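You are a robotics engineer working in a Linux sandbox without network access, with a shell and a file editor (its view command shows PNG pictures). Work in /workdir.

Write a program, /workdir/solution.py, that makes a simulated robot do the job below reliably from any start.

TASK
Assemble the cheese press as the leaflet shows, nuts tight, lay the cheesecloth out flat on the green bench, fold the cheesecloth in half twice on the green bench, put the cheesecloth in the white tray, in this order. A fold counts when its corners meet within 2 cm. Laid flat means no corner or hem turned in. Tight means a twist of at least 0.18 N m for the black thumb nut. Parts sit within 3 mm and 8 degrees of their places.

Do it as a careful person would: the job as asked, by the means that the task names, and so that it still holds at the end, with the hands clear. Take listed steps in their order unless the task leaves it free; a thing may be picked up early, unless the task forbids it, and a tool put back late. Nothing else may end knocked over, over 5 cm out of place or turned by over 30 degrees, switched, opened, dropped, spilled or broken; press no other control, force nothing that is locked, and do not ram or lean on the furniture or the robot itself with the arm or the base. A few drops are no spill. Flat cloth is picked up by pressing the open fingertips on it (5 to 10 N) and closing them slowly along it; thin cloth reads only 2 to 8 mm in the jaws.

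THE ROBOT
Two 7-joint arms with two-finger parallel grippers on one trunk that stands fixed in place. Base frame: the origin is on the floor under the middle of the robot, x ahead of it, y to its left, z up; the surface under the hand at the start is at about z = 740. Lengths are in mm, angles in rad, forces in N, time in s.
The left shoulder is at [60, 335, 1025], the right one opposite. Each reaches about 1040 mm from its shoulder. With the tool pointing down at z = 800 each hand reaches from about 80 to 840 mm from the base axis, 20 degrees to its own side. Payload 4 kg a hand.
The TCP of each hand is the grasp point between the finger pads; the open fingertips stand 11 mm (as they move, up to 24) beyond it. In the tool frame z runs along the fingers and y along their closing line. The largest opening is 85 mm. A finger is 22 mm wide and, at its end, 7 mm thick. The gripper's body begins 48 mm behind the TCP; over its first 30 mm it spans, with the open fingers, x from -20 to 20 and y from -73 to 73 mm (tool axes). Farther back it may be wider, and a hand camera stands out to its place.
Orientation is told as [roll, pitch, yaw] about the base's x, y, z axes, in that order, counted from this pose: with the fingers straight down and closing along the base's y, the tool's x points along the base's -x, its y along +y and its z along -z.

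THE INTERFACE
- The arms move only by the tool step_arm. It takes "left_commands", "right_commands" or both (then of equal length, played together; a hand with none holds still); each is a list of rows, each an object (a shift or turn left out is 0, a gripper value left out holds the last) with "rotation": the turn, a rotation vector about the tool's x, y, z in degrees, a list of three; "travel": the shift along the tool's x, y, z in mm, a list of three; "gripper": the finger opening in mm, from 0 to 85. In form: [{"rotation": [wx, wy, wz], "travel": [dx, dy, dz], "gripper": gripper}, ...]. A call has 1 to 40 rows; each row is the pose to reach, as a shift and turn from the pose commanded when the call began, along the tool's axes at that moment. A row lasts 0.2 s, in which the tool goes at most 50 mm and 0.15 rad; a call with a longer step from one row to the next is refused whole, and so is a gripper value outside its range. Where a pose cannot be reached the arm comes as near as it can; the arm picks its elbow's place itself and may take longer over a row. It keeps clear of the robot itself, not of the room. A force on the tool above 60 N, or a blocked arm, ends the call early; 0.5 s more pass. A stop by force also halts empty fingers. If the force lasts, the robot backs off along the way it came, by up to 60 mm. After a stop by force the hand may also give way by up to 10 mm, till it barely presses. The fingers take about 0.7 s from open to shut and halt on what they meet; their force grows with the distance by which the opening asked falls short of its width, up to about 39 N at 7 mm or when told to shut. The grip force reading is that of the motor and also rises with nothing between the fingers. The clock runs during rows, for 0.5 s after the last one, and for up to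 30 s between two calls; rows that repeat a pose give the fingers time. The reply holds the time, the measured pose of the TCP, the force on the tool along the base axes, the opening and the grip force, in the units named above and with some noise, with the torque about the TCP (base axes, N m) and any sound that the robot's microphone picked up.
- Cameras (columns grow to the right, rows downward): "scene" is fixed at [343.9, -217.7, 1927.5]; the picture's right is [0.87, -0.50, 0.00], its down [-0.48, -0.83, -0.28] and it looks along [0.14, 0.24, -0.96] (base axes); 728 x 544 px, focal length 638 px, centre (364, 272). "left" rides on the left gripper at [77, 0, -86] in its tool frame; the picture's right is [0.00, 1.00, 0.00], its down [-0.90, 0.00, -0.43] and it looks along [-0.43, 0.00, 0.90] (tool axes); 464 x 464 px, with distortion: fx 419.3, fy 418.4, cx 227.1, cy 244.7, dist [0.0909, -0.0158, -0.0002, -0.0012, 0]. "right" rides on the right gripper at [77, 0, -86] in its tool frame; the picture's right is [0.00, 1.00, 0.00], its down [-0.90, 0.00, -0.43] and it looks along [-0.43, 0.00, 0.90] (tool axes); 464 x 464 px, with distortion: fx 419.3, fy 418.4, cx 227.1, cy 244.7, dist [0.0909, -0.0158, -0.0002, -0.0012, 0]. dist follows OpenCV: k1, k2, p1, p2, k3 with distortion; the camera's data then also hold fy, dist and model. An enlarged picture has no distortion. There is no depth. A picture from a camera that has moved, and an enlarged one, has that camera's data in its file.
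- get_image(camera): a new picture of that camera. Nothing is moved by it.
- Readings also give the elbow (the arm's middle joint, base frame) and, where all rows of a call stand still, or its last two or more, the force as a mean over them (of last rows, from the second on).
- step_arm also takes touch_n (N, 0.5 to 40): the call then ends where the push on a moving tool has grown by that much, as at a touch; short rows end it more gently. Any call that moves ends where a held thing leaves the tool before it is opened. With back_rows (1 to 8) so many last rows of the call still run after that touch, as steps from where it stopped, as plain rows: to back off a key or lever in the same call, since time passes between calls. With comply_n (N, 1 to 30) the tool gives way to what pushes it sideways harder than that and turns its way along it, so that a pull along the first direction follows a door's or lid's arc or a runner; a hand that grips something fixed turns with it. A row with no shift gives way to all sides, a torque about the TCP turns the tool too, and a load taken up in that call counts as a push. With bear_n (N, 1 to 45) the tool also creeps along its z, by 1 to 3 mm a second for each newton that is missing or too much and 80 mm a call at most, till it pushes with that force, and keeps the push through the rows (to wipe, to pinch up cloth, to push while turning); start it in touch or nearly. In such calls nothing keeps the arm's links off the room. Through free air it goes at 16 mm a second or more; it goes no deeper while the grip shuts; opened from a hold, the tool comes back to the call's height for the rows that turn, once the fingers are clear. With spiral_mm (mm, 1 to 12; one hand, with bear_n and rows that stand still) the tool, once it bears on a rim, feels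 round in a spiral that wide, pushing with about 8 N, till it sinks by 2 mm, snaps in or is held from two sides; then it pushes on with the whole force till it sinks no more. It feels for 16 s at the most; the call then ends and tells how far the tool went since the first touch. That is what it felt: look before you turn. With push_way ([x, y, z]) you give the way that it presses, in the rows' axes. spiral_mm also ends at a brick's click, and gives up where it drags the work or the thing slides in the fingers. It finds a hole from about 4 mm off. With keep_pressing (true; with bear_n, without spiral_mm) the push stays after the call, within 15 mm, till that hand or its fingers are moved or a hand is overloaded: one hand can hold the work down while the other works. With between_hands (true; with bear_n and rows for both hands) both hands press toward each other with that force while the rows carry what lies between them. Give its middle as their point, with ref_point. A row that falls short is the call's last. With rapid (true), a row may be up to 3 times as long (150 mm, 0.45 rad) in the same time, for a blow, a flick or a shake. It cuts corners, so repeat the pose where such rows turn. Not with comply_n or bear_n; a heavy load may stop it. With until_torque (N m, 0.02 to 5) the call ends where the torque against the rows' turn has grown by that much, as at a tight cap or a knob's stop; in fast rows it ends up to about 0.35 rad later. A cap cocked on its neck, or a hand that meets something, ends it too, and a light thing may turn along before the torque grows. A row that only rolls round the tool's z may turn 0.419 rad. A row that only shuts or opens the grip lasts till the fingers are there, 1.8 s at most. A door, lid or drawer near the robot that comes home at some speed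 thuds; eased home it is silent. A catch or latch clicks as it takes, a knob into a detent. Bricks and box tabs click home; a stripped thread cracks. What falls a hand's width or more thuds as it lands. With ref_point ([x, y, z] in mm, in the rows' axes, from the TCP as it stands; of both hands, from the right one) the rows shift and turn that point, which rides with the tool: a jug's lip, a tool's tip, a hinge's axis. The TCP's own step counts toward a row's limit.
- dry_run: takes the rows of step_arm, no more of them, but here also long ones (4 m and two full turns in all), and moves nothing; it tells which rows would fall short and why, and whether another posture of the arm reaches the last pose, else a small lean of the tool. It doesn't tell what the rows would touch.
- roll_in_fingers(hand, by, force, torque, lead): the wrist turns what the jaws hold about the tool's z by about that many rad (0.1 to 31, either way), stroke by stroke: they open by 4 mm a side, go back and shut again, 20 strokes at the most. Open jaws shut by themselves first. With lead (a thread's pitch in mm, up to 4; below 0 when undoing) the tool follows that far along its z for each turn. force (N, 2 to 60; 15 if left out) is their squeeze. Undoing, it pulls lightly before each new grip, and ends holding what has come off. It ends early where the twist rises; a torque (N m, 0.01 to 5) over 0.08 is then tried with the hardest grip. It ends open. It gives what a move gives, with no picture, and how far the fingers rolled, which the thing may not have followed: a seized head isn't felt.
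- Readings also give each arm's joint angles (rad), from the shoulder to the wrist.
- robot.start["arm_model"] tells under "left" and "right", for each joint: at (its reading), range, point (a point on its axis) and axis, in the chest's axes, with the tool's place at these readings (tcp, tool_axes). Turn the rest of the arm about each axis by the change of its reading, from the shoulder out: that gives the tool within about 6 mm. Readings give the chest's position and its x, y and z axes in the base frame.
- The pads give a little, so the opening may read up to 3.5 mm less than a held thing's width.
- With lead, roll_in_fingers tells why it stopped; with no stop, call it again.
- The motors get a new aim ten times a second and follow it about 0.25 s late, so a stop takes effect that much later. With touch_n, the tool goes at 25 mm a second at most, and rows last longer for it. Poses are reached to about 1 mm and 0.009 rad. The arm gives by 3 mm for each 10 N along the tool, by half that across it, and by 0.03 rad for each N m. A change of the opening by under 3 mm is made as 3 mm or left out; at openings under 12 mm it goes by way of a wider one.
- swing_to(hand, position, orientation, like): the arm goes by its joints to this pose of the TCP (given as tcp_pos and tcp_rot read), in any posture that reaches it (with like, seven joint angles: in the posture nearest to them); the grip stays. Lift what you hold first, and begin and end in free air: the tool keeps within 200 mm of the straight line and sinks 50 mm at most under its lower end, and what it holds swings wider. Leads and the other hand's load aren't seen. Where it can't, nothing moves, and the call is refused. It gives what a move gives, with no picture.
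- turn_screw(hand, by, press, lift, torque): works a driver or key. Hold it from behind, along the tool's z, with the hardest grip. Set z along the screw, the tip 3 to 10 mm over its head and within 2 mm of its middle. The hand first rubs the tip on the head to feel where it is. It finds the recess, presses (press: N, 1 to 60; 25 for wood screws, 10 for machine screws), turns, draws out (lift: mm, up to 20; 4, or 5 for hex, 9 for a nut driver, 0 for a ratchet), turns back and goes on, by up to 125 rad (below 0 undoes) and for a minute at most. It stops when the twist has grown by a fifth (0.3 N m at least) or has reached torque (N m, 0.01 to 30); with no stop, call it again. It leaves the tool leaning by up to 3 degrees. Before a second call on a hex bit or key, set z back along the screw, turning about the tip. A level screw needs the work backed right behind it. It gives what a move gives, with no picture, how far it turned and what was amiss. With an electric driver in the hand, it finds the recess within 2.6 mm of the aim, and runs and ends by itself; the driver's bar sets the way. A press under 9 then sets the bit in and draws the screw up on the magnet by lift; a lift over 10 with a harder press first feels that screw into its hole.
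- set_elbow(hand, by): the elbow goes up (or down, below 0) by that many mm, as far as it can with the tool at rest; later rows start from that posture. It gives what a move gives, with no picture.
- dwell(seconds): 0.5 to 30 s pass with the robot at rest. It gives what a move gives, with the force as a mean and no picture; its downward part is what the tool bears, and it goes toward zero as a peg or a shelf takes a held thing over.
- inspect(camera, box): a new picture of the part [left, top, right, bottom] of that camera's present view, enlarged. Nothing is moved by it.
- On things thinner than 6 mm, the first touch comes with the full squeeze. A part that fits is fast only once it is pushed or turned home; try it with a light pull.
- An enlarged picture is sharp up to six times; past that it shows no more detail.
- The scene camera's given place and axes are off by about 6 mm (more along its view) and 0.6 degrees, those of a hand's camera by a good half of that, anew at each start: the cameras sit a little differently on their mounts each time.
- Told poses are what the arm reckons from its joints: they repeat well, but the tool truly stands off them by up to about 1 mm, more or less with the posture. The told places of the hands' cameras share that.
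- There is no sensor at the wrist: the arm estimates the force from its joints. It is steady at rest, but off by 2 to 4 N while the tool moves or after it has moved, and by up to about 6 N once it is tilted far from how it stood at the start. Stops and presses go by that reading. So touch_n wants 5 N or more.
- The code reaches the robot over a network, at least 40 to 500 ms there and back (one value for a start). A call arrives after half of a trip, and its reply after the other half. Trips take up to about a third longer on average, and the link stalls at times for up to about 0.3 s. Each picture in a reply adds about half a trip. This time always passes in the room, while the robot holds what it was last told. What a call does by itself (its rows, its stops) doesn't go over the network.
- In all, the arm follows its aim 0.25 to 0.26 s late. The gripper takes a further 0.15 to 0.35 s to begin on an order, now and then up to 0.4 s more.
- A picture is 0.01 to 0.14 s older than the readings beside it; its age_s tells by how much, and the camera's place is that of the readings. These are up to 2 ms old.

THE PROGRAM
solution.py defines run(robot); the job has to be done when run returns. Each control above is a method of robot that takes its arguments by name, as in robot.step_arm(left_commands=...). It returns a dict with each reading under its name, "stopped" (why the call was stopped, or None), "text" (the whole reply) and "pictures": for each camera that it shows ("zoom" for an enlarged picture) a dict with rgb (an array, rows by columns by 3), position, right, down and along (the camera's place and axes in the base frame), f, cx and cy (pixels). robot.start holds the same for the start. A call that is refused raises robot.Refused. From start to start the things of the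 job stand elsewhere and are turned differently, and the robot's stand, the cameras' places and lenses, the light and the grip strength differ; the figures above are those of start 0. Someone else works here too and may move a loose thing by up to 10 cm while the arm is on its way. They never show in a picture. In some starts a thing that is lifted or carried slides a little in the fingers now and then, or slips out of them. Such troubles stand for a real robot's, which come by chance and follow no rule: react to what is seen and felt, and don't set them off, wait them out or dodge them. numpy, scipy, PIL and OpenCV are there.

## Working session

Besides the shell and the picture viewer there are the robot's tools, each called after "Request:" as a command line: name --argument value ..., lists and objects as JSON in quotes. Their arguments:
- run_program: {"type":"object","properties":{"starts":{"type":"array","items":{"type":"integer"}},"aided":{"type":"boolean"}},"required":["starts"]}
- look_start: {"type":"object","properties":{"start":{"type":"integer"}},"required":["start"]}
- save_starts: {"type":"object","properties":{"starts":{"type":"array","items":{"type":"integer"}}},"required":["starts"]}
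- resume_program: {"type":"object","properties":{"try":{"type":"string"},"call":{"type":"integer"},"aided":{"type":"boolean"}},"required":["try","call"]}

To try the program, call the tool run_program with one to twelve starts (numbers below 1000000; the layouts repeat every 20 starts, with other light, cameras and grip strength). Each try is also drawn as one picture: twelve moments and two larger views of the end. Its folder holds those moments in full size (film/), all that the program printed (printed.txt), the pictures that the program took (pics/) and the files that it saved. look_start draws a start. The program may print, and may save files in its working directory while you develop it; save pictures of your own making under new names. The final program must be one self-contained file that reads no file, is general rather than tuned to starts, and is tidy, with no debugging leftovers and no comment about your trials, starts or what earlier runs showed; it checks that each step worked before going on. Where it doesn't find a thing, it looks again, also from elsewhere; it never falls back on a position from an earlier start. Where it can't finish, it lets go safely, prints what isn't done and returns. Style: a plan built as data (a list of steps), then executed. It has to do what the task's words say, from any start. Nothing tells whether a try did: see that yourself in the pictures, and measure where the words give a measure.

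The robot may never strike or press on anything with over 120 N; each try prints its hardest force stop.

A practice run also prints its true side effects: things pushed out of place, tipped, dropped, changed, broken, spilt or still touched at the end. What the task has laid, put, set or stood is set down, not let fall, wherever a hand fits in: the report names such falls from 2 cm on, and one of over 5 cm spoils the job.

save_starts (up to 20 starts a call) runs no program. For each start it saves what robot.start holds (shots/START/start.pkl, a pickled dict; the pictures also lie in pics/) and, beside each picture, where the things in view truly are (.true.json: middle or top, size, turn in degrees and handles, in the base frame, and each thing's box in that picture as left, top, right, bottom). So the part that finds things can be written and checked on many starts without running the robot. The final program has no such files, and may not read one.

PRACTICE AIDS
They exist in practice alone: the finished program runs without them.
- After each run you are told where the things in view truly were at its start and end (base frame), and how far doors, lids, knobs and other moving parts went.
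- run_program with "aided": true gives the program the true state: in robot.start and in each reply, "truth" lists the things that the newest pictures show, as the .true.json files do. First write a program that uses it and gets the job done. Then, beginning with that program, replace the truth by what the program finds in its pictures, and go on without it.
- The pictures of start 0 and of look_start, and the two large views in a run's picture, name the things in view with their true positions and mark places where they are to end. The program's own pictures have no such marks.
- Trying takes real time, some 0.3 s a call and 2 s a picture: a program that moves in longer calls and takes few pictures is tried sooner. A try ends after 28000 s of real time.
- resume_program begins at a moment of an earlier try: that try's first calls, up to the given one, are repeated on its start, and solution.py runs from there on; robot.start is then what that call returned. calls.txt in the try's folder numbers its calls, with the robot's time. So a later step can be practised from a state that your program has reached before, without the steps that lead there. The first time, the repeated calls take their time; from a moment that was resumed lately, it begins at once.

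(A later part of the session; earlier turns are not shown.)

```bash
cd /workdir && cat dev/20_vision.py dev/30_parts.py dev/35_job.py dev/80_exec.py
```

```text
# ---------------------------------------------------------------- pictures

MOUNT_DOUBT = vec(3.0, 3.0, 4.0, 0.007, 0.007, 0.007)


class View:
    """A picture with its camera, whose axes are right, down and along. Blockers are shapes in the way."""

    def __init__(self, picture, mount=np.zeros(6), blockers=()):
        self.rgb = np.asarray(picture["rgb"])[..., :3]
        self.smooth = cv2.GaussianBlur(self.rgb.astype(np.float32), (0, 0), 0.7)
        self.blockers = list(blockers)
        axes = np.column_stack([picture["right"], picture["down"], picture["along"]])
        self.told = Frame(vec(*picture["position"]), Rotation.from_matrix(axes).as_matrix())
        self.focal = vec(picture["f"], picture.get("fy", picture["f"]))
        self.centre = vec(picture["cx"], picture["cy"])
        self.dist = np.resize(np.asarray(picture.get("dist", np.zeros(5)), float), 5)
        self.size = vec(self.rgb.shape[1], self.rgb.shape[0])
        self.camera = self.told
        self.remount(mount)

    def remount(self, mount):
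        """Sets how far the camera sits off its told place: a shift and a turn, in its own axes."""
        self.camera = self.told @ Frame(mount[:3], turned(mount[3:]))

    def distorted(self, xy):
        k1, k2, p1, p2, k3 = self.dist
        x, y = xy[..., 0], xy[..., 1]
        r2 = np.minimum(x * x + y * y, 2.0)
        gain = 1 + r2 * (k1 + r2 * (k2 + r2 * k3))
        return np.stack([x * gain + 2 * p1 * x * y + p2 * (r2 + 2 * x * x),
                         y * gain + p1 * (r2 + 2 * y * y) + 2 * p2 * x * y], -1)

    def pixels(self, points):
        local = self.camera.local(points)
        return self.distorted(local[..., :2] / np.maximum(local[..., 2:], 1.0)) * self.focal + self.centre

    def rays(self, pixels):
        seen = (np.asarray(pixels, float) - self.centre) / self.focal
        xy = seen.copy()
        for _ in range(5):
            xy += seen - self.distorted(xy)
        return np.concatenate([xy, np.ones_like(xy[..., :1])], -1) @ self.camera.R.T

    def on_level(self, pixels, z):
        rays = self.rays(pixels)
        return self.camera.p + rays * (z - self.camera.p[2]) / rays[..., 2:]

    def shows(self, pixels, margin=2):
        return np.all((pixels >= margin) & (pixels <= self.size - 1 - margin), axis=-1)

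    def tints(self, blur=1.0):
        """Redness, blueness and brightness as logarithms, so that a colour cast is a plain offset."""
        red, green, blue = cv2.split(np.log(cv2.GaussianBlur(self.rgb.astype(np.float32), (0, 0), blur) + 4))
        return cv2.merge([red - green, blue - green, green])

    def bench_tints(self, blur=1.0):
        """The tints less those of the bench, which is the least red of what the picture shows."""
        tints = self.tints(blur)
        return tints - np.median(tints[tints[..., 0] < np.percentile(tints[..., 0], 15)], axis=0)


def sample(image, pixels):
    """The image's values at these pixels, which may be an array of any shape."""
    flat = np.asarray(pixels, np.float32).reshape(-1, 2)
    padded = np.resize(flat, (-(-len(flat) // 256), 256, 2))
    values = cv2.remap(image, padded, None, cv2.INTER_LINEAR, borderMode=cv2.BORDER_REPLICATE)
    return values.reshape(-1, *image.shape[2:])[:len(flat)].reshape(*np.shape(pixels)[:-1], *image.shape[2:])


def cleaned(mask, size=3):
    disc = cv2.getStructuringElement(cv2.MORPH_ELLIPSE, (size, size))
    return cv2.morphologyEx(cv2.morphologyEx(mask.astype(np.uint8), cv2.MORPH_OPEN, disc), cv2.MORPH_CLOSE, disc)


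def contours_of(mask):
    found = cv2.findContours(mask.astype(np.uint8), cv2.RETR_EXTERNAL, cv2.CHAIN_APPROX_NONE)[0]
    return [c[:, 0].astype(float) for c in sorted(found, key=cv2.contourArea, reverse=True)]


def bench_area(tints, margin):
    """A mask of the bench with all that lies on it, widened by margin pixels."""
    green = cleaned((tints[..., 0] < 0.09) & (np.abs(tints[..., 1]) < 0.08), 5)
    outlines = [c for c in contours_of(green) if len(c) > 40]
    if not outlines:
        return np.ones_like(green)
    hull = cv2.convexHull(np.concatenate(outlines).astype(np.int32))
    area = cv2.fillConvexPoly(np.zeros_like(green), hull, 1)
    return cv2.polylines(area, [hull], True, 1, max(1, int(2 * margin)))


# ---------------------------------------------------------------- the things of the job

def ring(radius, z):
    return np.array([along(i * PI / 6) * radius + UP * z for i in range(12)])


ROD_X = 72.0
ROD_TOP = 140.0
RODS = [body for x in (-ROD_X, ROD_X) for body in (Round(3.9, 24.2, ROD_TOP, x), Round(6.9, 24.1, 24.2, x))]
BAR_HOLES = [Round(4.85, 0.2, 17.9, x) for x in (-ROD_X, ROD_X)]

BASE = Kind("base", Shape([Block((-99.6, -59.5, 3.2), (99.6, 59.5, 22.7)), Round(38.1, 22.7, 26.8), *RODS], face=22.7),
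            rest=BENCH, spread=118, patch=ring(50, 23), tint=(0.39, -0.16), period=PI)
HOOP = Kind("hoop", Shape([Round(43.1, 0.8, 51.6)], [Round(38.9, 0.8, 51.6)], face=51.6),
            rest=BENCH + 9, spread=45, patch=ring(41, 52), tint=(0.14, 0.18), tilt=0.2)
FOLLOWER = Kind("follower", Shape([Round(37.5, 0.2, 13.2), Round(15.9, 13.2, 70.0)], face=13.2, spacing=3.0),
                rest=BENCH + 9, spread=45, patch=ring(27, 13), tint=(0.42, -0.18), tilt=0.2)
BAR = Kind("bar", Shape([Block((-92.1, -15.1, 0.2), (92.1, 15.1, 17.9))], BAR_HOLES, face=17.9),
           rest=BENCH + 13, spread=95, patch=segment(vec(-60, 0, 18), vec(60, 0, 18), 10)[0], tint=(0.47, 0.03),
           tilt=0.65, period=PI)
NUT = Kind("nut", Shape([Round(15.9, 5.6, 16.4)], [Round(4.05, 5.6, 16.4)], face=16.4, spacing=2.5),
           rest=BENCH + 7, spread=18, patch=ring(10, 16), tint=(0.23, 0.14), tilt=0.7)
TRAY = Kind("tray", Shape([Block((-120, -120, 0), (120, 120, 30))], [Block((-117, -117, 4), (117, 117, 30))], face=30, spacing=8.0),
            rest=BENCH, spread=170, patch=ring(118, 30), tint=(0.17, 0.11), period=PI / 2)


# ---------------------------------------------------------------- what the robot knows

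GRID = 5.0
GROUND = np.stack(np.meshgrid(np.arange(200, 900, GRID), np.arange(-400, 600, GRID), BENCH, indexing="ij"), -1)[:, :, 0]


class Job:
    """The arms, the cameras and what has been found so far."""

    def __init__(self, robot):
        self.arms = Arms(robot)
        self.scene = View(self.arms.call("get_image", camera="scene")["pictures"]["scene"])
        self.mounts = {camera: np.zeros(6) for camera in ("scene", *HANDS)}
        self.landmarks = []
        self.overview = None
        self.base = None
        self.fitted = []
        self.loose_nuts = []
        self.carried = None
        self.wound = {-ROD_X: 0.0, ROD_X: 0.0}

    def look(self, hand):
        picture = self.arms.call("get_image", camera=hand)["pictures"][hand]
        return View(picture, self.mounts[hand], [(fingers(self.arms.gap(hand)), self.arms.tool(hand))])

    def zoom(self, centre, half_x, half_y):
        """An enlarged scene picture of this part of the bench."""
        corners = [at_height(centre, BENCH + 20) + vec(a * half_x, b * half_y, 0) for a in (-1, 1) for b in (-1, 1)]
        pixels = self.scene.pixels(np.array(corners))
        box = np.clip([*pixels.min(0), *pixels.max(0)], 0, [*self.scene.size] * 2)
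        reply = self.arms.call("inspect", camera="scene", box=[int(value) for value in box])
        return View(reply["pictures"]["zoom"], self.mounts["scene"])

    def survey(self):
        """Parks the arms and takes a picture of the whole bench."""
        self.arms.park()
        self.overview = View(self.arms.call("get_image", camera="scene")["pictures"]["scene"], self.mounts["scene"])
        return self.overview

    def add_landmark(self, seen, true):
        """Corrects the scene camera by a point that it showed at seen and a hand's camera at true."""
        self.scene.remount(self.mounts["scene"])
        self.landmarks.append((self.scene.pixels(seen), true))
        pixels, points = (np.array(part) for part in zip(*self.landmarks))

        def misses(mount):
            self.scene.remount(mount)
            return np.r_[(self.scene.pixels(points) - pixels).ravel() / 0.7, mount / (2 * MOUNT_DOUBT)]

        self.mounts["scene"] = least_squares(misses, np.zeros(6), x_scale=MOUNT_DOUBT, loss="soft_l1").x
        self.scene.remount(self.mounts["scene"])

    def room(self, also_free=None):
        """For each place of GROUND, how far it is from all but bare bench; below zero where it is covered."""
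        pixels = self.overview.pixels(GROUND)
        tints = sample(self.overview.bench_tints(2.0), pixels)
        bare = (tints[..., 0] < 0.17) & (np.abs(tints[..., 1] + 0.02) < 0.1)
        if also_free is not None:
            bare |= sample(also_free, pixels) > 0
        bare = np.pad(cleaned(bare & self.overview.shows(pixels)), 1)
        return GRID * (ndimage.distance_transform_edt(bare) - ndimage.distance_transform_edt(1 - bare))[1:-1, 1:-1]

    def free_spot(self, footprint):
        """A level frame on bare bench in the left hand's easy reach, with room for these (x, radius) discs."""
        room = self.room()
        distance = np.linalg.norm((GROUND - shoulder("left"))[..., :2], axis=-1)
        awkward = 0.5 * np.maximum(np.abs(distance - 470) - 170, 0) + 0.01 * distance
        for rod in rods_of(self.base):
            awkward += np.maximum(125 - np.linalg.norm(GROUND - rod, axis=-1), 0)
        choices = []
        for yaw in np.arange(12) * PI / 12:
            spare = np.min([ndimage.shift(room, -along(yaw)[:2] * x / GRID, order=0) - radius for x, radius in footprint], axis=0)
            rating = np.minimum(spare, 20) - awkward
            choices.append((rating.max(), GROUND.reshape(-1, 3)[rating.argmax()], yaw))
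        _, place, yaw = max(choices, key=lambda choice: choice[0])
        return Frame(place, about_z(yaw))


# ---------------------------------------------------------------- carrying out a plan

@dataclass
class Step:
    """One step of the plan. Its action checks its own result and raises Trouble if that is not right."""
    name: str
    action: object
    arguments: tuple = ()
    tries: int = 4


def recover(job):
    """Sets down what is carried and takes the hands up, open, from wherever they were stopped."""
    arms = job.arms
    for hand in HANDS:
        arms.resync(hand)
    if job.carried is not None:
        part = job.carried[0]
        arms.grip("left", 0)
        if arms.gap("left") > part.width - 3.5:
            set_down(job)
        job.carried = None
    if "right_still pressing with" in arms.reading:
        release_base(job)
    for hand in HANDS:
        if arms.tool(hand).p[2] < 930:
            arms.grip(hand, min(85.0, max(arms.gap(hand) + 14, 30)))
            arms.move(hand, within_reach(hand, arms.aim[hand].at(950)), speed=120)


def attempt(job, step):
    """Tries a step till it works or its tries are used up. Returns whether it worked."""
    for _ in range(step.tries):
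        try:
            step.action(job, *step.arguments)
            return True
        except Trouble as trouble:
            print(f"{step.name}: {trouble}")
        try:
            recover(job)
        except Trouble as trouble:
            print(f"clearing up: {trouble}")
    return False
```

```bash
cd /workdir && cat dev/aid.py dev/cdev.py dev/main_c18.py dev/main_k1.py dev/mock.py dev/cs.sh dev/grid.py; grep -n "def fingertip" -A8 dev/*.py | head -30; ls runs | tail -20
```

```text
import pickle
from PIL import Image
np.set_printoptions(precision=1,suppress=True,linewidth=200)
def proj(c,P):
    d=np.asarray(P,float)-c['position']; z=d@c['along']
    return np.stack([c['cx']+c['f']*(d@c['right'])/z,c['cy']+c['f']*(d@c['down'])/z],-1)
def things(T):
    if isinstance(T,dict): T=T.get('scene',T)
    if isinstance(T,dict): T=T['things']
    return T
def thing(r,n):
    return [t for t in things(r['truth']) if t['name']==n]
_k=[0]
def snap(g,name,c,half=220,z=760):
    sc=g.robot.start['pictures']['scene'] if 'scene' in g.robot.start['pictures'] else SC[0]
    P=np.array([[c[0]+a*half,c[1]+b*half,z] for a in(-1,1) for b in(-1,1)]); u=proj(sc,P)
    box=np.clip([*u.min(0),*u.max(0)],0,[728,544,728,544])
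    r=g.call('inspect',camera='scene',box=[int(x) for x in box])
    _k[0]+=1; Image.fromarray(r['pictures']['zoom']['rgb']).save(f's{_k[0]:02d}_{name}.png')
    return r
SC=[None]
def hsnap(g,name,h):
    r=g.call('get_image',camera=h)
    _k[0]+=1; Image.fromarray(r['pictures'][h]['rgb']).save(f's{_k[0]:02d}_{name}.png')
    return r
def state(g,tag,hands=HANDS):
    print(tag,'t',g.reading['time_s'],*[f"{h[0]}: {g.tool(h).p} F{g.force(h)} gap {g.gap(h)} grip {g.reading[h+'_grasp_force']}" for h in hands], g.reading['stopped'] or '')
import os,re
def startno():
    m=re.search(r'start(\d+)',os.getcwd()); return int(m.group(1)) if m else -1
def cloth(r):
    c=thing(r,'cheesecloth')
    if not c: print('no cloth'); return None
    c=c[0]; print('   cloth',np.array(c['own_corners']).astype(int).tolist(),'top',c['top_z'],'open',c['lies_open']); return np.array(c['own_corners'])
import builtins
_log=open('log.txt','a')
def print(*a,**k):
    builtins.print(*a,file=_log,**k); _log.flush()
_call=Arms.call
def _logged(self,name,**k):
    try: r=_call(self,name,**k)
    except Trouble as e:
        print('  !!',e); raise
    self.ncall=getattr(self,'ncall',0)+1
    if 'left_tcp_pos' in r:
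        extra=[l for l in r['text'].split('\n') if not re.match(r'(left_|right_|chest|time_s|(left|right) joints allow)',l)]
        extra=[l.split('; the commanded')[0] for l in extra if 'as much as was asked' not in l and 'amount asked' not in l and not l.startswith('picture')]
        if extra: print(f'  #{self.ncall} {name}:',' | '.join(extra)[:400])
        if any('short' in l for l in extra): print('     q',np.array(r['left_joint angles']).round(2).tolist(),np.array(r['right_joint angles']).round(2).tolist())
    return r
Arms.call=_logged
def cheat_calibrate(job):
    T=job.arms.reading
    v=job.survey(); T=job.arms.reading if 'truth' in job.arms.reading else job.arms.robot.start
    for kind,name,pts in((BASE,'cheese press base',[vec(x,0,23) for x in(-72,72)]),(TRAY,'white tray',[vec(x,0,30) for x in(-110,110)])):
        t=(thing(job.arms.robot.start,name) or thing(job.arms.robot.start,'cloth tray'))[0]; t={**t,'centre':t.get('centre',t.get('top'))}; seen=find_from_afar(v,kind,vec(*t['centre']),60)[0]
        true=Frame(at_height(t['centre'],BENCH),about_z(nearest_yaw(math.radians(t['yaw']),seen.yaw,kind.period)))
        job.scene.remount(np.zeros(6)); px=[job.scene.pixels(seen.place(p)) for p in pts]
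        for p,u in zip(pts,px):
            job.scene.remount(job.mounts['scene']); job.add_landmark(job.scene.on_level(u,true.place(p)[2]),true.place(p))
        v.remount(np.zeros(6))
    return true
LAST=[None]
_call2=Arms.call
def _keepreply(self,name,**k):
    r=_call2(self,name,**k)
    if r.get('pictures') and 'truth' in r: LAST[0]=r
    return r
Arms.call=_keepreply
_zoom=Job.zoom
def _z(self,*a):
    v=_zoom(self,*a); _k[0]+=1; Image.fromarray(v.rgb).save(f's{_k[0]:02d}_z.png'); return v
Job.zoom=_z
def truecorners():
    c=thing(LAST[0],'cheesecloth'); return np.array(c[0]['own_corners']) if c else np.zeros((4,3))
def spreadof(K): return round(max(norm((a-b)[:2]) for a in K for b in K))
def I(v): return np.rint(v).astype(int).tolist()
def gaps(job): return [job.arms.gap(h) for h in HANDS]
_ch=check_holding
def check_holding(job,hands=HANDS):
    print(' g',*[job.arms.gap(h) for h in hands]); _ch(job,hands)
def hang(job,tag,hands=HANDS):
    for h in hands: hsnap(job.arms,tag+h,h)
    K=truecorners(); g=job.arms; m=np.mean([g.tool(h).place(UP*24) for h in HANDS],0); return K-m
def run(robot):
    job=Job(robot); g=job.arms; n=startno(); v=VAR[n]
    print('V',v)
    tray=cheat_calibrate(job)
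    try:
        s=see_cloth(job); lane,sp=find_lane(job,160,175,157,vec(480,0,0)); print('lane',I(lane.p[:2]),round(math.degrees(lane.yaw)),round(sp))
        spread_side(job,s,lane); s=see_cloth(job); C,X,Y=axes(s)
        stretch_pair(job,C[1]+(-X-Y)*14,C[3]+(X+Y)*8)
        s=see_cloth(job); flatrep('s1')
        strip,sp=find_lane(job,85,100,172,vec(420,0,0)); print('strip',I(strip.p[:2]),round(math.degrees(strip.yaw)),round(sp))
        fold_h(job,s,strip)
        s=see_cloth(job); K=truecorners(); print('F1',I(s.size),'miss',I((K[0]-K[3])@s.frame.R),I((K[1]-K[2])@s.frame.R))
        fold_over(job,s,v[0],dwell=v[1],crease=v[2])
        s=report(job,'F2')
        transfer(job,s,tray,*v[3]); report(job,'TRAY')
    except Trouble as t:
        print('TROUBLE',t); g.move_both({h:[g.aim[h]]*3 for h in HANDS},grip=40); job.survey()
A=(50,5,9,.07,0); B=(44,4,9,.05,3)
VAR={235:("left",0,0,A),63:("left",10,1,A),76:("right",10,0,A),54:("right",0,1,B),50:("left",10,0,B),53:("right",10,1,A),69:("right",0,0,B)}
def side_pose(h,tip,a,psi,cam):
    k=SIDE[h]; d=vec(math.sin(psi),-k*math.cos(psi),0); z=d*math.sin(a)-UP*math.cos(a)
    x=np.cross(UP,d)*cam*-k   # cam=+1: camera toward the robot
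    R=np.column_stack([x,np.cross(z,x),z]); return Frame(tip-z*20,R)
def run(robot):
    job=Job(robot); g=job.arms
    g.swing('right',Pose(vec(400,-300,1000),PI)); first=True
    for xe in(218,368):
      for a in(1.0,1.3,1.57):
        row=[]
        for psi in(.4,.8):
          for y in(-160,-60,40,140):
            F=side_pose('right',vec(xe-12,y,742),a,psi,1); S=g.tool('right').inverse()@F
            t=robot.dry_run(right_commands=[{'travel':S.p.tolist(),'rotation':np.degrees(rotvec_of(S.R)).tolist()}])['text']
            if first or (a==1.57 and psi==.4 and y==40 and xe==218): print(t[:700]); first=False
            row.append('P' if re.search(r'(another|other) posture[^.;]*reach',t) and 'no other' not in t else ('-' if 'short' in t else 'Y'))
          row.append(' ')
        print(xe,a,''.join(row))
    g.swing('right',tips_at('right',vec(230,-100,900),PI,vec(0,-.0,0))); hsnap(g,'a','right')
    F=side_pose('right',vec(170,60,760),1.57,.4,1)
    try:
        g.swing('right',Pose(vec(250,-60,1000),PI/2))
        t=Rotation.from_matrix(F.R@FINGERS_DOWN).as_euler('xyz').tolist()
        g.call('swing_to',hand='right',position=(F.p+UP*100).tolist(),orientation=t); print(g.joints('right').round(2).tolist(),g.reading['right_elbow'])
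        g.call('swing_to',hand='right',position=F.p.tolist(),orientation=t); print(g.joints('right').round(2).tolist(),g.reading['right_elbow'])
        hsnap(g,'b','right'); hsnap(g,'c','scene')
    except Trouble as e: print(e)
import pickle,json,glob,sys,os,runpy,copy,numpy as np
from scipy.spatial.transform import Rotation as Rt
FD=np.diag([-1.,1,-1])
class Robot:
    class Refused(Exception): pass
    def __init__(s,n):
        s.start=pickle.load(open(f'/workdir/shots/{n}/start.pkl','rb'))
        T=json.load(open(sorted(glob.glob(f'/workdir/shots/{n}/pics/*scene*.true.json'))[0])); s.start['truth']=T if isinstance(T,list) else T['things']
        s.r={k:v for k,v in s.start.items() if k!='pictures'}; s.r['text']=''; s.r['stopped']=None; s.n=0
    def rep(s,**p): s.n+=1; return {**copy.deepcopy({k:v for k,v in s.r.items() if k!='arm_model'}),'pictures':p}
    def step_arm(s,**k):
        for h in('left','right'):
            R=k.get(h+'_commands')
            if not R: continue
            assert len(R)<=40
            p=np.array(s.r[h+'_tcp_pos']); M=Rt.from_euler('xyz',s.r[h+'_tcp_rot']).as_matrix()@FD; lt=np.zeros(3); lr=Rt.identity()
            for r in R:
                t=np.array(r['travel']); q=Rt.from_rotvec(np.radians(r['rotation']))
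                if np.linalg.norm(t-lt)>50.01 or (q*lr.inv()).magnitude()>.4191 or np.linalg.norm((q*lr.inv()).as_rotvec()[:2])>.1501: print('LONG ROW',h,t-lt,(q*lr.inv()).magnitude())
                lt,lr=t,q
                if 'gripper' in r: assert 0<=r['gripper']<=85; s.r[h+'_finger_gap']=max(3,r['gripper'])
            s.r[h+'_tcp_pos']=(p+M@lt).tolist(); s.r[h+'_tcp_rot']=Rt.from_matrix(M@lr.as_matrix()@FD).as_euler('xyz').tolist(); s.j(h)
        return s.rep()
    def j(s,h):
        sd=1 if h=='left' else -1; p=s.r[h+'_tcp_pos']; y=s.r[h+'_tcp_rot'][2]-np.pi-np.arctan2(p[1]-335*sd,p[0]-60)
        s.r[h+'_joint angles']=[0,.5,0,1.4,0,1.3,-sd*((y+np.pi)%(2*np.pi)-np.pi)]
    def swing_to(s,hand,position,orientation,like=None):
        s.r[hand+'_tcp_pos']=position; s.r[hand+'_tcp_rot']=orientation; s.j(hand); return s.rep()
    def get_image(s,camera): return s.rep(**{camera:s.start['pictures'][camera]})
    def inspect(s,camera,box): return s.rep(zoom=s.start['pictures'][camera])
    def __getattr__(s,n): return lambda **k:s.rep()
for a in sys.argv[1:]:
    d=f'/tmp/mock_start{a}'; os.system(f'rm -rf {d}; mkdir {d}'); os.chdir(d); R=Robot(2)
    runpy.run_path('/workdir/solution.py')['run'](R)
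    L=open('log.txt').read().strip().split('\n') if os.path.exists('log.txt') else ['']
    print(a,'calls',R.n,L[-1][:100])
#!/bin/bash
for d in $(ls -d /workdir/runs/$1* | sort -V); do echo "## $(basename $d) $(grep -v '   cloth' $d/log.txt | grep -v 'stops so far[^|]*$' | cut -c1-${2:-130} | tr '\n' ';' | sed 's/  */ /g; s/, /,/g') $(grep -A12 Traceback $d/printed.txt | tail -4)"; done
import sys,glob,os,numpy as np,cv2
from PIL import Image
run,pats,w=sys.argv[1],sys.argv[2].split(','),int(sys.argv[3]) if len(sys.argv)>3 else 220
only=sys.argv[4].split(',') if len(sys.argv)>4 else None
rows=[]
for d in sorted(glob.glob(f'/workdir/runs/{run}_start*'),key=lambda d:int(d.split('start')[1].split('_')[0])):
    if only and d.split('start')[1] not in only: continue
    fs=sorted(f for p in pats for f in glob.glob(f'{d}/{p}'))
    ims=[cv2.resize(np.array(Image.open(f).convert('RGB')),(w,w),interpolation=cv2.INTER_AREA) for f in fs]
    if ims: cv2.putText(ims[0],d.split('start')[1],(3,18),0,.6,(255,0,255),2); rows.append(ims)
n=max(map(len,rows))
Image.fromarray(np.vstack([np.hstack(r+[np.zeros((w,w,3),np.uint8)]*(n-len(r))) for r in rows])).save('/workdir/v/a.png')
dev/25_models.py:74:def fingertip(gap):
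dev/25_models.py-75-    """How far the fingertips stand beyond the TCP at this opening."""
dev/25_models.py-76-    return float(np.interp(gap, [0, 20, 40, 60, 85], [24.3, 23.8, 22.2, 18.8, 11.0]))
dev/25_models.py-77-
dev/25_models.py-78-
dev/25_models.py-79-def fingers(gap):
dev/25_models.py-80-    """The fingers and their knuckles in the tool's frame, a little too large."""
dev/25_models.py-81-    inner, tip = gap / 2 - 1, fingertip(gap) + 1
dev/25_models.py-82-    spans = [(12, inner, inner + 13, -40, tip), (16, inner + 2, inner + 22, -50, tip - 30), (21, inner, 80, -70, tip - 45)]
037_start215
037_start41
037_start47
037_start67
037_start87
038_start175
038_start195
038_start215
038_start41
038_start47
038_start67
038_start87
039_start235
039_start50
039_start53
039_start54
039_start63
039_start69
039_start76
040_start15
```

```bash
cd /workdir && cat dev/40_press.py
```

```text
# ---------------------------------------------------------------- the press: finding things

@dataclass(eq=False)
class Part:
    """A part of the press and how it is handled. Heights are counted from its underside.

    The fingers close on width, aside from its axis, with their tips at the height tips. In the base's frame
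    it meets its guide at the height mouth and ends at the height seat. It may hang askew in the hand by slack.
    """
    kind: Kind
    width: float
    aside: float
    tips: float
    mouth: float
    seat: float
    slack: float
    footprint: tuple

    @property
    def opening(self):
        return self.width + 20


HOOP_PART = Part(HOOP, width=4.3, aside=41, tips=29, mouth=29, seat=23, slack=0.06, footprint=((0, 55),))
FOLLOWER_PART = Part(FOLLOWER, width=32, aside=0, tips=45, mouth=75, seat=29, slack=0.06, footprint=((0, 50),))
BAR_PART = Part(BAR, width=30, aside=0, tips=2, mouth=ROD_TOP, seat=99, slack=0.11,
                footprint=((-80, 25), (-45, 25), (0, 42), (45, 25), (80, 25)))
NUT_PART = Part(NUT, width=32, aside=0, tips=5, mouth=ROD_TOP, seat=124, slack=0.12, footprint=((0, 42),))
NUT_RUN = 36.0
NUT_PITCH = 1.25
NUT_TORQUE = 0.35
PRESS_AREA = vec(520, 200, BENCH), 420


def over(point, height, yaw=None):
    """The left hand's pose above a point."""
    yaw = easy_yaw("left", point) if yaw is None else yaw
    return within_reach("left", Pose(at_height(point, height), yaw))


def look_from(job, pose, **options):
    job.arms.travel("left", pose, **options)
    return job.look("left")


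def with_press(job, view):
    """Tells the view which parts already stand on the base."""
    view.blockers += [(part.kind.shape, job.base @ Frame(vec(x, 0, part.seat))) for part, x in job.fitted]
    return view


def sight_base(job, view, slack=1.0):
    """Corrects the base's place by this picture. Returns whether it shows the base there."""
    frame = fit([view], BASE.shape, job.base, vec(slack, slack, 0.1, 1e-4, 1e-4, slack / 120), (4 + 3 * slack, 5, 4, 3, 2, 2))
    choices = [(frame, agreement([view], BASE.shape, frame) + 0.05)]
    if choices[0][1] < 0.55:
        choices.append(find_nearby(view, BASE, job.base, 25))
    frame, rating = max(choices, key=lambda choice: choice[1])
    if rating > 0.5:
        job.base = Frame(at_height(frame.p, BENCH), about_z(frame.yaw))
    return rating > 0.5


def find_base(job):
    """Finds the base from afar and then from above. The first time, this also calibrates the cameras."""
    for seen in find_from_afar(job.survey(), BASE, *PRESS_AREA)[:2]:
        centre = easy_yaw("left", seen.p)
        view = look_from(job, over(seen.p + along(centre) * -20, 965))
        view.blockers += [(part.kind.shape, seen @ Frame(vec(x, 0, part.seat))) for part, x in job.fitted]
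        frame, rating = find_nearby(view, BASE, seen, 45)
        if rating < 0.35:
            continue
        if job.base is None:
            views = [view] + [look_from(job, over(frame.p - along(yaw) * 20, height, yaw), height=945)
                              for yaw, height in ((centre + 2.1, 945), (centre - 2.1, 965))]
            frame = fit(views, BASE.shape, frame, vec(8, 8, 0.3, 1e-3, 1e-3, 0.1), (14, 10, 6, 4, 3, 2, 2), job.mounts["left"])
            if agreement(views, BASE.shape, frame) < 0.55:
                job.mounts["left"][:] = 0
                continue
            for x in (-ROD_X, ROD_X):
                job.add_landmark(seen.place(vec(x, 0, 23)), frame.place(vec(x, 0, 23)))
        elif wrap(frame.yaw - job.base.yaw) ** 2 > (PI / 2) ** 2:
            frame = frame @ Frame(np.zeros(3), about_z(PI))
        job.base = frame
        return
    raise Trouble("the base was not found")


def inspect_press(job, x=0.0):
    """A picture of the press from above the place x, with the base's place checked."""
    for _ in range(2):
        spot = job.base.place(vec(x, 0, 0))
        yaw = nearest_yaw(job.base.yaw + PI / 2, easy_yaw("left", spot), PI)
        view = with_press(job, look_from(job, over(spot + along(yaw) * -15, 960, yaw), height=950))
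        if sight_base(job, view, slack=3.0):
            return view
        find_base(job)
    raise Trouble("the base cannot be made out")


def rods_of(base):
    return [base.place(vec(x, 0, 0)) for x in (-ROD_X, ROD_X)]


def bring_in_reach(job):
    """Slides the bare base, held by its round boss, till the left hand can stand upright over both rods."""
    def range_of(base):
        return max(norm((rod - shoulder("left"))[:2]) for rod in rods_of(base))

    if range_of(job.base) < 688:
        return
    arms = job.arms
    away = at_height(job.base.p - shoulder("left"), 0)
    shift = unit(away) * min(0.0, 666 - norm(away))
    for turn in np.linspace(0, wrap(heading(away) + PI / 2 - job.base.yaw, PI), 13):
        if range_of(Frame(job.base.p + shift, about_z(job.base.yaw + turn))) < 676:
            break
    yaw = nearest_yaw(job.base.yaw + PI / 4, easy_yaw("left", job.base.p) - turn / 2, PI / 2)
    grasp = within_reach("left", Pose(job.base.p + UP * (23 + fingertip(85)), yaw))
    arms.travel("left", within_reach("left", grasp.shifted(UP * 130)), grip=85)
    arms.move("left", grasp.shifted(UP * 15), speed=100)
    arms.lower("left", grasp.p[2] - 3)
    arms.move("left", arms.aim["left"].shifted(UP * (fingertip(76) - fingertip(85) + 0.7)), grip=85)
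    arms.grip("left", 0)
    if arms.gap("left") > 70:
        arms.move("left", Pose(arms.aim["left"].p + shift, yaw + turn, grasp.lean), speed=40)
    arms.grip("left", 85)
    arms.move("left", within_reach("left", arms.aim["left"].shifted(UP * 140)), speed=120)
    find_base(job)
    if range_of(job.base) > 692:
        raise Trouble("the base is still out of reach")


def elbow_room(job, pose, opening):
    """The least distance of the hand from the base's rods, and of its fingers from the loose nuts."""
    def flat(points):
        return pose.frame.local(np.array([at_height(point, pose.p[2]) for point in points]).reshape(-1, 3))[:, :2]

    hand = [((77, 0), 34), ((0, 0), 48), ((0, 48), 30), ((0, -48), 30)]
    room = [norm(rod - centre) - radius for rod in flat(rods_of(job.base)) for centre, radius in hand]
    nuts = [nut for nut in flat([nut.p for nut in job.loose_nuts]) if norm(nut) > 22]
    return min(room + [norm(nut - (0, side * (opening / 2 + 4))) - 24 for nut in nuts for side in (-1, 1)])


def grasp_for(job, part, frame):
    """The pose in which the left hand takes a part that lies at frame."""
    axis, easy, lean = frame.R[:, 2], easy_yaw("left", frame.p), np.zeros(3)
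    if part.kind.period:
        choices = [(frame.yaw + turn, shift) for turn in (0, PI) for shift in (0, -30, 30)]
        lean = swing(UP, axis) * 0.4 * (frame.tilt > part.slack)
    elif frame.tilt > part.slack:
        choices = [(heading(axis) + turn, 0) for turn in (0, PI)]
    else:
        choices = [(easy + turn * PI / 6, 0) for turn in range(-4, 5)]
    rated = []
    for yaw, shift in choices:
        pinched = frame.place(vec(shift, 0, part.tips + 6)) + along(yaw + PI / 2) * part.aside
        pose = Pose(pinched + turned(lean) @ UP * (fingertip(part.width) - 6), nearest_yaw(yaw, easy), lean)
        twist = abs(pose.yaw - easy)
        rated.append((min(elbow_room(job, pose, part.opening), 6) - twist - 0.2 * abs(shift) - 100 * (twist > 2.6), pose))
    return within_reach("left", max(rated, key=lambda item: item[0])[1])


def home_in(job, part, guess):
    """Follows a part with the hand's camera till the hand stands over its grasp. Returns its frame, or None."""
    frame, last = guess, None
    for looks in range(4):
        grasp = grasp_for(job, part, frame)
        if looks and norm((grasp.p - last.p)[:2]) < 8 and abs(grasp.yaw - last.yaw) < 0.25:
            return frame
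        if looks == 3:
            return None
        height = grasp.p[2] + 45 + part.kind.spread
        view = look_from(job, over(grasp.p - along(grasp.yaw) * 0.2 * part.kind.spread, height, grasp.yaw),
                         height=height if looks else TRAVEL_Z, grip=85)
        frame, rating = find_nearby(view, part.kind, frame, 30)
        if rating < 0.5:
            return None
        last = grasp


def find_part(job, part):
    """Finds a loose part and leaves the left hand above it."""
    def loose(kind):
        found = find_from_afar(job.overview, kind, *PRESS_AREA)
        taken = [job.scene.pixels(job.base.place(vec(x, 0, other.seat + other.kind.shape.face))) for other, x in job.fitted]
        return [frame for frame in found
                if all(norm(job.scene.pixels(frame.place(UP * kind.shape.face)) - pixel) > 9 for pixel in taken)]

    job.survey()
    job.loose_nuts = loose(NUT)[:2]
    for seen in loose(part.kind)[:4]:
        frame = home_in(job, part, seen)
        if frame is not None:
            top = UP * part.kind.shape.face
            if frame.tilt < part.slack and norm((frame.p - seen.p)[:2]) < 12:
                job.add_landmark(job.scene.on_level(job.scene.pixels(seen.place(top)), frame.place(top)[2]), frame.place(top))
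            return frame
    raise Trouble(f"no loose {part.kind.name} was found")


# ---------------------------------------------------------------- the press: putting parts in place

def take(job, part, frame):
    """Picks the part up, and notes where it sits in the tool's frame."""
    arms = job.arms
    grasp = grasp_for(job, part, frame)
    arms.move("left", grasp.shifted(UP * 45), grasp.shifted(UP * 30), grip=part.opening)
    short = arms.lower("left", grasp.p[2])
    if short > 9:
        raise Trouble(f"something is in the way of the fingers at the {part.kind.name}")
    if short > 1.5:
        arms.move("left", arms.aim["left"].shifted(UP * 2))
    arms.grip("left", 0)
    if not part.width - 3.5 < arms.gap("left") < part.width + 7:
        raise Trouble(f"the fingers missed the {part.kind.name}")
    job.carried = part, arms.tool("left").inverse() @ frame
    if arms.move("left", arms.aim["left"].shifted(UP * 30), speed=80) or arms.gap("left") < part.width - 3.5:
        raise Trouble(f"the {part.kind.name} slipped")


def let_go(job, part):
    job.arms.grip("left", part.opening)
    job.carried = None
    job.arms.move("left", within_reach("left", job.arms.aim["left"].shifted(UP * 45)), speed=120)


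def pose_for(held, target):
    """The left hand's pose that brings the part, held so, to target."""
    return Pose.of(target @ held.inverse(), easy_yaw("left", target.p))


def upright(held):
    """The frame of a round part, turned about its own axis so that its x lies along the tool's."""
    axis = held.R[:, 2]
    ahead = unit(vec(-1, 0, 0) + axis * axis[0])
    return Frame(held.p, np.column_stack([ahead, np.cross(axis, ahead), axis]))


def set_down(job):
    """Stands the carried part on a free spot of the bench. Returns about where it is then."""
    part, held = job.carried
    spot = job.free_spot(part.footprint)
    yaw = nearest_yaw(spot.yaw, easy_yaw("left", spot.p), PI)
    held = upright(held)
    level = pose_for(held, Frame(spot.p, about_z(yaw)))
    pose = Pose(level.p, yaw, level.lean * min(1.0, 0.2 / max(norm(level.lean), 0.2)))
    pose = within_reach("left", pose.shifted(spot.p - (pose.frame @ held).p))
    job.arms.travel("left", pose.shifted(UP * 22))
    job.arms.lower("left", pose.p[2] - 4, touch=6)
    let_go(job, part)
    return Frame(spot.p, about_z(yaw))


def fetch(job, part, frame=None):
    """Gets the part square into the hand. One that lies tilted or awkwardly is first stood on the bench."""
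    for _ in range(3):
        frame = frame or find_part(job, part)
        take(job, part, frame)
        if job.carried[1].tilt < part.slack:
            return
        frame = home_in(job, part, set_down(job))
    raise Trouble(f"the {part.kind.name} does not lie level")


def sight_held(job, view):
    """Measures how the carried part sits in the hand now."""
    part, held = job.carried
    tool = job.arms.tool("left")
    tilt = 0.015 if part is NUT_PART else 0.05
    doubt = vec(2, 2, 1.5, tilt, tilt, 0.02 if part.kind.period else 1e-3)
    frames = [fit([view], part.kind.shape, tool @ Frame(held.p + vec(x, 0, z), held.R), doubt, (12, 9, 6, 4, 3, 2, 2))
              for x, z in ((0, 0), (3, 0), (-3, 0), (0, 4))]
    ratings = [agreement([view], part.kind.shape, frame) - 0.005 * norm(tool.local(frame.p) - held.p) for frame in frames]
    frame = frames[int(np.argmax(ratings))]
    job.carried = part, upright(tool.inverse() @ frame)
    view.blockers.append((part.kind.shape, frame))
    if max(ratings) < 0.35 or job.carried[1].tilt > 2 * part.slack:
        raise Trouble(f"the {part.kind.name} has shifted in the fingers")


def insert(job, part, x):
    """Lowers the carried part onto its seat at the place x along the base, and lets go."""
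    arms = job.arms

    def pose_at(height):
        place = job.base.place(vec(x, 0, height))
        yaw = nearest_yaw(job.base.yaw + (PI / 2 if part is NUT_PART else 0), easy_yaw("left", place), PI)
        return pose_for(upright(job.carried[1]), Frame(place, about_z(yaw)))

    for attempt in range(2):
        view = look_from(job, within_reach("left", pose_at(part.mouth + 25)), height=pose_at(ROD_TOP + 25).p[2])
        sight_held(job, view)
        if sight_base(job, with_press(job, view)):
            break
        if attempt:
            raise Trouble("the base cannot be made out")
        find_base(job)
    arms.settle("left", pose_at(part.mouth + 5))
    floor, speed = pose_at(part.seat).p[2] - 4, 10 if part is NUT_PART else 25
    short = arms.lower("left", floor, speed=speed)
    if short > 7.5:
        arms.play({"left": [arms.aim["left"]] * 2}, bear_n=10, spiral_mm=3)
        short = arms.lower("left", floor, touch=9, speed=speed)
    if part is NUT_PART:
        sight_held(job, job.look("left"))
        short = (arms.tool("left") @ job.carried[1]).p[2] - (BENCH + part.seat - 4)
    if short > 14:
        arms.move("left", pose_at(part.mouth + 10), speed=60)
        raise Trouble(f"the {part.kind.name} does not go in")
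    job.fitted.append((part, x))
    let_go(job, part)


def check_seat(job, part, x):
    """Looks at the part's seat. Returns the part's frame if it lies askew there, and whether it sits right."""
    view = inspect_press(job, x)
    view.blockers.pop(1 + job.fitted.index((part, x)))
    seat, shape = job.base @ Frame(vec(x, 0, part.seat)), part.kind.shape
    doubt = vec(1.5, 1.5, 2, 0.01, 0.01, 0.01 if part.kind.period else 1e-3)
    if part is NUT_PART:
        frames = [fit([view], shape, Frame(seat.p + UP * rise), doubt) for rise in (-7, 0, 7)]
        return None, max(agreement([view], shape, frame) for frame in frames) > 0.5
    level = fit([view], shape, seat, doubt)
    frame, rating = find_nearby(view, part.kind, seat, 25)
    if agreement([view], shape, level) > max(0.45, rating - 0.06):
        frame = level
    elif rating < 0.57:
        return None, False
    off = seat.local(frame.p)
    return frame, norm(off[:2]) < 2.7 and abs(off[2]) < 3.5 and frame.tilt < 0.06


def install(job, part, x=0.0):
    """Puts a part on the press and checks that it sits there. One left askew on its seat is put in anew."""
    frame = None
    for _ in range(3):
        if (part, x) not in job.fitted:
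            fetch(job, part, frame)
            insert(job, part, x)
        frame, seated = check_seat(job, part, x)
        if seated:
            return
        job.fitted.remove((part, x))
    raise Trouble(f"the {part.kind.name} does not sit right")


# ---------------------------------------------------------------- the press: the nuts

def steady_base(job):
    """Holds the base down with the right hand's fingertips, so that it cannot turn with a nut."""
    arms = job.arms
    inspect_press(job)
    corners = [job.base.place(vec(x, y, 23)) for x in (-84, 84) for y in (-46, 46)]
    spot = min(corners, key=lambda corner: norm(corner - shoulder("right")))
    back = unit(at_height(shoulder("right") - spot, 0))
    pose = Pose(spot + back * 15.6 + UP * 21.6, easy_yaw("right", spot), 1.05 * np.cross(UP, back))
    arms.move("left", within_reach("left", arms.aim["left"].at(1010)))
    arms.travel("right", pose.shifted(back * 70 + UP * 70), grip=0)
    arms.move("right", pose.shifted(UP * 12), pose.shifted(UP * 3), speed=100)
    arms.press_down({"right": [arms.aim["right"]] * 6}, 25, keep_pressing=True)
    if norm(arms.tool("right").p - pose.p) > 9:
        raise Trouble("the right hand did not come to rest on the base")


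def release_base(job):
    arms = job.arms
    arms.resync("right")
    lifted = arms.aim["right"].shifted(UP * 12)
    arms.move("right", lifted, lifted.shifted(UP * 20 - 90 * lifted.frame.R[:, 2]), speed=100)


def turn_nut(job, x):
    """Screws a nut some way down its rod. Returns whether it has come tight on the bar."""
    arms = job.arms
    sunk = min(job.wound[x], NUT_RUN) * NUT_PITCH / (2 * PI)
    grasp = job.base.place(vec(x, 0, NUT_PART.seat - sunk + NUT_PART.tips + fingertip(NUT_PART.width)))
    arms.travel("left", Pose(grasp + UP * 35, easy_yaw("left", grasp)), height=940, grip=NUT_PART.opening - 8)
    arms.settle("left", Pose(grasp, easy_yaw("left", grasp)))
    reply = arms.call("roll_in_fingers", hand="left", by=float(np.clip(NUT_RUN - job.wound[x], 5, 15)),
                      torque=NUT_TORQUE, lead=NUT_PITCH)
    arms.resync("left")
    let_go(job, NUT_PART)
    if "nothing" in (reply["stopped"] or ""):
        raise Trouble("the fingers missed the nut")
    job.wound[x] += reply["fingers rolled"]
    return "torque asked for" in (reply["stopped"] or "") and job.wound[x] > NUT_RUN - 12


def tighten_nuts(job):
    """Screws the two nuts down by turns, so that the bar stays level, till both are tight."""
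    steady_base(job)
    tight = [False]
    for x in (-ROD_X, ROD_X) * 8:
        tight.append(turn_nut(job, x))
        if all(tight[-2:]):
            release_base(job)
            if not all(check_seat(job, NUT_PART, x)[1] for x in job.wound):
                raise Trouble("a nut is not on its rod")
            return
    raise Trouble("the nuts do not come tight")
```

```bash
cd /workdir && cat dev/main_p6.py dev/trace.py dev/sum.sh; dev/cs.sh 039 200; cat runs/039_start53/printed.txt | tail -40
```

```text
traced('turn_nut',lambda r,j,*a: f"{j.arms.joints('left')}"); traced('steady_base',lambda r,j: f"{j.arms.tool('right').p} {j.arms.force('right')}"); traced('bring_in_reach'); traced('recover')
PLAN=[Step("find base",find_base),Step("reach",bring_in_reach),Step("hoop",install,(HOOP_PART,)),Step("follower",install,(FOLLOWER_PART,)),Step("bar",install,(BAR_PART,)),
 Step("nut 1",install,(NUT_PART,-ROD_X)),Step("nut 2",install,(NUT_PART,ROD_X)),Step("tighten",tighten_nuts)]
def run(robot):
    job=Job(robot)
    for st in PLAN[:-1]:
        print('=====',st.name,job.arms.ncall)
        if not attempt(job,st): print('GAVE UP'); break
    job.survey()
    if 'truth' in job.arms.reading: print(job.arms.reading['truth'])
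import functools,traceback,time
def fmt(v):
    if isinstance(v,Frame): return f"F{v.p.round(1)}y{math.degrees(v.yaw):.1f}t{math.degrees(v.tilt):.1f}"
    if isinstance(v,Pose): return f"P{v.p.round(1)}y{v.yaw:.2f}l{norm(v.lean):.2f}"
    if isinstance(v,(Part,)): return v.kind.name
    if isinstance(v,Kind): return v.name
    if isinstance(v,(float,np.floating)): return f'{v:.2f}'
    if isinstance(v,(tuple,list)): return '('+', '.join(fmt(x) for x in v[:4])+')'
    if isinstance(v,(Job,View,Arms,dict)): return '.'
    return str(v)[:60]
J=[None]
def save(name,im):
    _k[0]+=1; Image.fromarray(im).save(f's{_k[0]:03d}_{name}.jpg',quality=90)
def draw(name,view,items):
    im=cv2.resize(view.rgb,None,fx=1.5,fy=1.5,interpolation=cv2.INTER_CUBIC)
    for shape,fr in items:
        for u in visible_edges(view,shape,fr)[1]: cv2.circle(im,(int(((u[0]+.5)*1.5-.5)*16),int(((u[1]+.5)*1.5-.5)*16)),20,(0,255,255),-1,cv2.LINE_AA,4)
    save(name,im)
def traced(name,after=None,owner=None,quiet=False):
    f=getattr(owner,name) if owner else globals()[name]
    @functools.wraps(f)
    def w(*a,**k):
        try: r=f(*a,**k)
        except Trouble as e:
            print(f'{name} TROUBLE {e}'); raise
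        x=after(r,*a,**k) if after else ''
        if not quiet: print(f"[{J[0].arms.reading['time_s']:.0f}s #{J[0].arms.ncall}] {name}({','.join(fmt(v) for v in a if fmt(v)!='.')}) -> {fmt(r)} {x or ''}")
        return r
    setattr(owner,name,w) if owner else globals().__setitem__(name,w)
_init=Job.__init__
def _i(self,robot): _init(self,robot); J[0]=self; self.arms.ncall=0
Job.__init__=_i
def _keep(name,o):
    if os.environ.get('KEEP','1')=='1': pickle.dump(o,open(f'k{_k[0]:03d}_{name}.pkl','wb'))
_look=Job.look
def _lk(self,hand):
    v=_look(self,hand); return v
traced('find_nearby',lambda r,v,k,*a: draw('near_'+k.name,v,[(k.shape,r[0])]))
traced('find_from_afar')
traced('sight_base',lambda r,j,v,**k: (draw('base',v,[(BASE.shape,j.base)]), f'{fmt(j.base)} a={agreement([v],BASE.shape,j.base):.2f}')[1])
def _sh(r,j,v):
    b=v.blockers.pop(); draw('held',v,[b]); a=agreement([v],*b); v.blockers.append(b); return f'{fmt(j.carried[1])} axis{np.degrees(j.carried[1].R[:2,2])} a={a:.2f}'
traced('sight_held',_sh)
traced('find_base',lambda r,j: f"{fmt(j.base)} mount {j.mounts['left'][:3]} {np.degrees(j.mounts['left'][3:]).round(2).tolist()}")
traced('take',lambda r,j,*a: f"held {fmt(j.carried[1])} gap {j.arms.gap('left')}")
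traced('set_down'); traced('check_seat',lambda r,j,p,x: r[0] is not None and f'off {(j.base@Frame(vec(x,0,p.seat))).local(r[0].p)}')
traced('lower',lambda r,a,h,*x,**k:f'{a.tool(h).p}',Arms); traced('settle',lambda r,a,h,p:f'err {a.tool(h).p-p.p}',Arms)
#!/bin/bash
for d in /workdir/runs/$1*; do echo "## $(basename $d)"; grep -E "=====|TROUBLE|GAVE|roll_in|^[a-z 0-9]*: |!!|heard|short|set_down\(" $d/log.txt | grep -v TROUBLE | cut -c1-${2:-110} | tr '\n' ';' | sed 's/===== /| /g; s/roll_in_fingers: fingers rolled/roll/g; s/stopped: the twist at the wrist rose to the torque asked for/TIGHT/g; s/  */ /g' ; echo; done
## 039_start50 V ('left',10,0,(44,4,9,0.05,3));lane [480,50] 0 20; g 4.5 2.0; g 2.0 2.0;s0 w 311 K2 [-315,148,0] K3 [-307,-130,0];s1 w 316 K2 [-321,142,0] K3 [-309,-169,0];strip [415,50] 0 10; g 4.8 2.0; g 1.5 2.0; g 1.5 2.0;F1 [152,321] miss [1,-14,0] [-5,-9,1]; g 4.5 3.5; g 4.5 2.5; z0 [28,2,1,15];F2 [158,153] SPREAD 21 x [-12,3,9,-1] y [3,-9,3,3] z [13,1,1,4]; g 3.2 3.2; g 2.8 2.5;H 66 x [-12,-3,18,-3] y [29,-37,4,4] [-86,-156,-110,-114]; g 3.2 2.5;TRAY [160,171] SPREAD 75 x [9,-21,13,-1] y [31,-39,7,1] z [14,6,5,8]; 
## 039_start53 V ('right',10,1,(50,5,9,0.07,0));lane [480,-40] 0 16; g 1.9 1.5; g 1.9 1.9;s0 w 309 K2 [-313,148,0] K3 [-309,-133,1];s1 w 315 K2 [-320,143,0] K3 [-311,-165,0];strip [385,-60] 0 18; g 1.5 1.9; g 1.5 1.9; g 1.5 1.9;F1 [156,319] miss [1,-2,-1] [0,1,-1]; g 5.2 4.1; g 4.1 4.4; z0 [1,20,21,2];F2 [159,159] SPREAD 9 x [4,-3,-4,3] y [-2,4,0,-2] z [1,15,14,2]; g 5.2 6.3; g 2.2 4.8;H 20 x [6,-9,-9,11] y [3,1,0,-4] [-134,-109,-124,-127]; g 2.2 4.8;TRAY [149,152] SPREAD 9 x [-3,5,-1,-1] y [3,1,-1,-3] z [5,20,20,5]; 
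## 039_start54 V ('right',0,1,(44,4,9,0.05,3));lane [480,0] 0 30; g 4.5 1.6; g 1.9 1.6;s0 w 310 K2 [-315,148,0] K3 [-311,-134,0];s1 w 315 K2 [-320,145,0] K3 [-314,-167,0];strip [420,-5] 0 20; g 5.1 3.2; g 1.6 1.9; g 1.6 1.9;F1 [157,321] miss [2,-5,-1] [13,-3,0]; g 8.3 4.0; g 2.9 8.3; z0 [1,17,19,1];F2 [159,163] SPREAD 17 x [-1,6,-1,-4] y [4,-2,-9,8] z [1,16,15,1]; g 8.0 2.4; g 3.2 2.4;H 99 x [3,-8,1,4] y [51,-46,-48,42] [-180,-113,-127,-173]; g 3.2 2.4;TRAY [143,152] SPREAD 140 x [-20,8,6,6] y [74,-56,-63,45] z [5,18,17,5]; 
## 039_start63 V ('left',10,1,(50,5,9,0.07,0));lane [465,35] 0 18; g 3.6 2.0; g 2.0 1.7;s0 w 310 K2 [-315,150,0] K3 [-311,-140,1];s1 w 315 K2 [-320,143,0] K3 [-314,-169,0];strip [390,25] 0 15; g 2.0 2.0; g 2.0 2.0; g 2.0 2.0;F1 [158,319] miss [9,-8,-2] [-18,-3,1]; g 3.6 5.0; g 3.3 2.3; z0 [18,2,1,12]; !! swing_to was refused: it found no way there; nothing moved;TROUBLE swing_to was refused: it found no way there; nothing moved; 
## 039_start69 V ('right',0,0,(44,4,9,0.05,3));lane [485,0] 0 20; g 3.4 1.9; g 2.3 1.5;s0 w 309 K2 [-312,145,0] K3 [-310,-132,0];s1 w 315 K2 [-317,142,0] K3 [-313,-165,0];strip [420,-5] 0 18; g 1.9 1.9; g 1.9 1.9; g 1.9 1.9;F1 [154,317] miss [4,-6,-1] [0,-1,0]; g 8.7 2.7; g 2.7 8.4; z0 [1,21,18,1];F2 [156,166] SPREAD 20 x [1,1,2,-4] y [3,-1,-11,9] z [1,15,15,1]; g 6.5 2.7; g 2.7 2.7;H 99 x [13,-11,-5,3] y [45,-43,-50,48] [-174,-101,-98,-170]; g 2.7 2.7; #87 step_arm: stopped in row 4 (left hand): the held thing left the tool;TRAY [163,156] SPREAD 93 x [-30,23,33,-26] y [34,-31,-36,33] z [5,18,18,7]; 
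## 039_start76 V ('right',10,0,(50,5,9,0.07,0));lane [490,-10] 0 18; g 5.2 2.3; g 1.6 2.1;s0 w 310 K2 [-313,154,0] K3 [-309,-125,0];s1 w 316 K2 [-320,146,0] K3 [-296,-158,0];strip [420,-15] 0 10; g 2.9 2.3; g 2.1 2.1; g 2.1 2.1;F1 [157,317] miss [-10,-6,-12] [0,4,-1]; g 6.8 5.7; g 3.1 4.7; z0 [1,25,24,3];F2 [158,159] SPREAD 21 x [-1,-7,-6,14] y [-1,1,-3,3] z [1,21,21,2]; g 8.1 8.8; g 7.3 6.5;H 80 x [9,-35,25,0] y [40,-17,-39,16] [-174,-101,-116,-148]; g 7.3 6.0;TRAY [140,163] SPREAD 93 x [26,-20,-6,0] y [32,-31,-47,46] z [4,33,5,4]; 
## 039_start235 V ('left',0,0,(50,5,9,0.07,0));lane [480,15] 0 20; g 5.2 2.1; g 2.1 2.1;s0 w 310 K2 [-314,151,0] K3 [-309,-133,1];s1 w 314 K2 [-319,144,0] K3 [-310,-171,0];strip [420,30] 0 20; g 2.4 6.3; g 2.1 2.1; g 2.1 2.1;F1 [153,327] miss [33,-22,0] [1,-27,0]; g 11.2 5.6; g 10.8 2.1; z0 [25,1,1,17]; !! swing_to was refused: it found no way there; nothing moved;TROUBLE swing_to was refused: it found no way there; nothing moved; 
```

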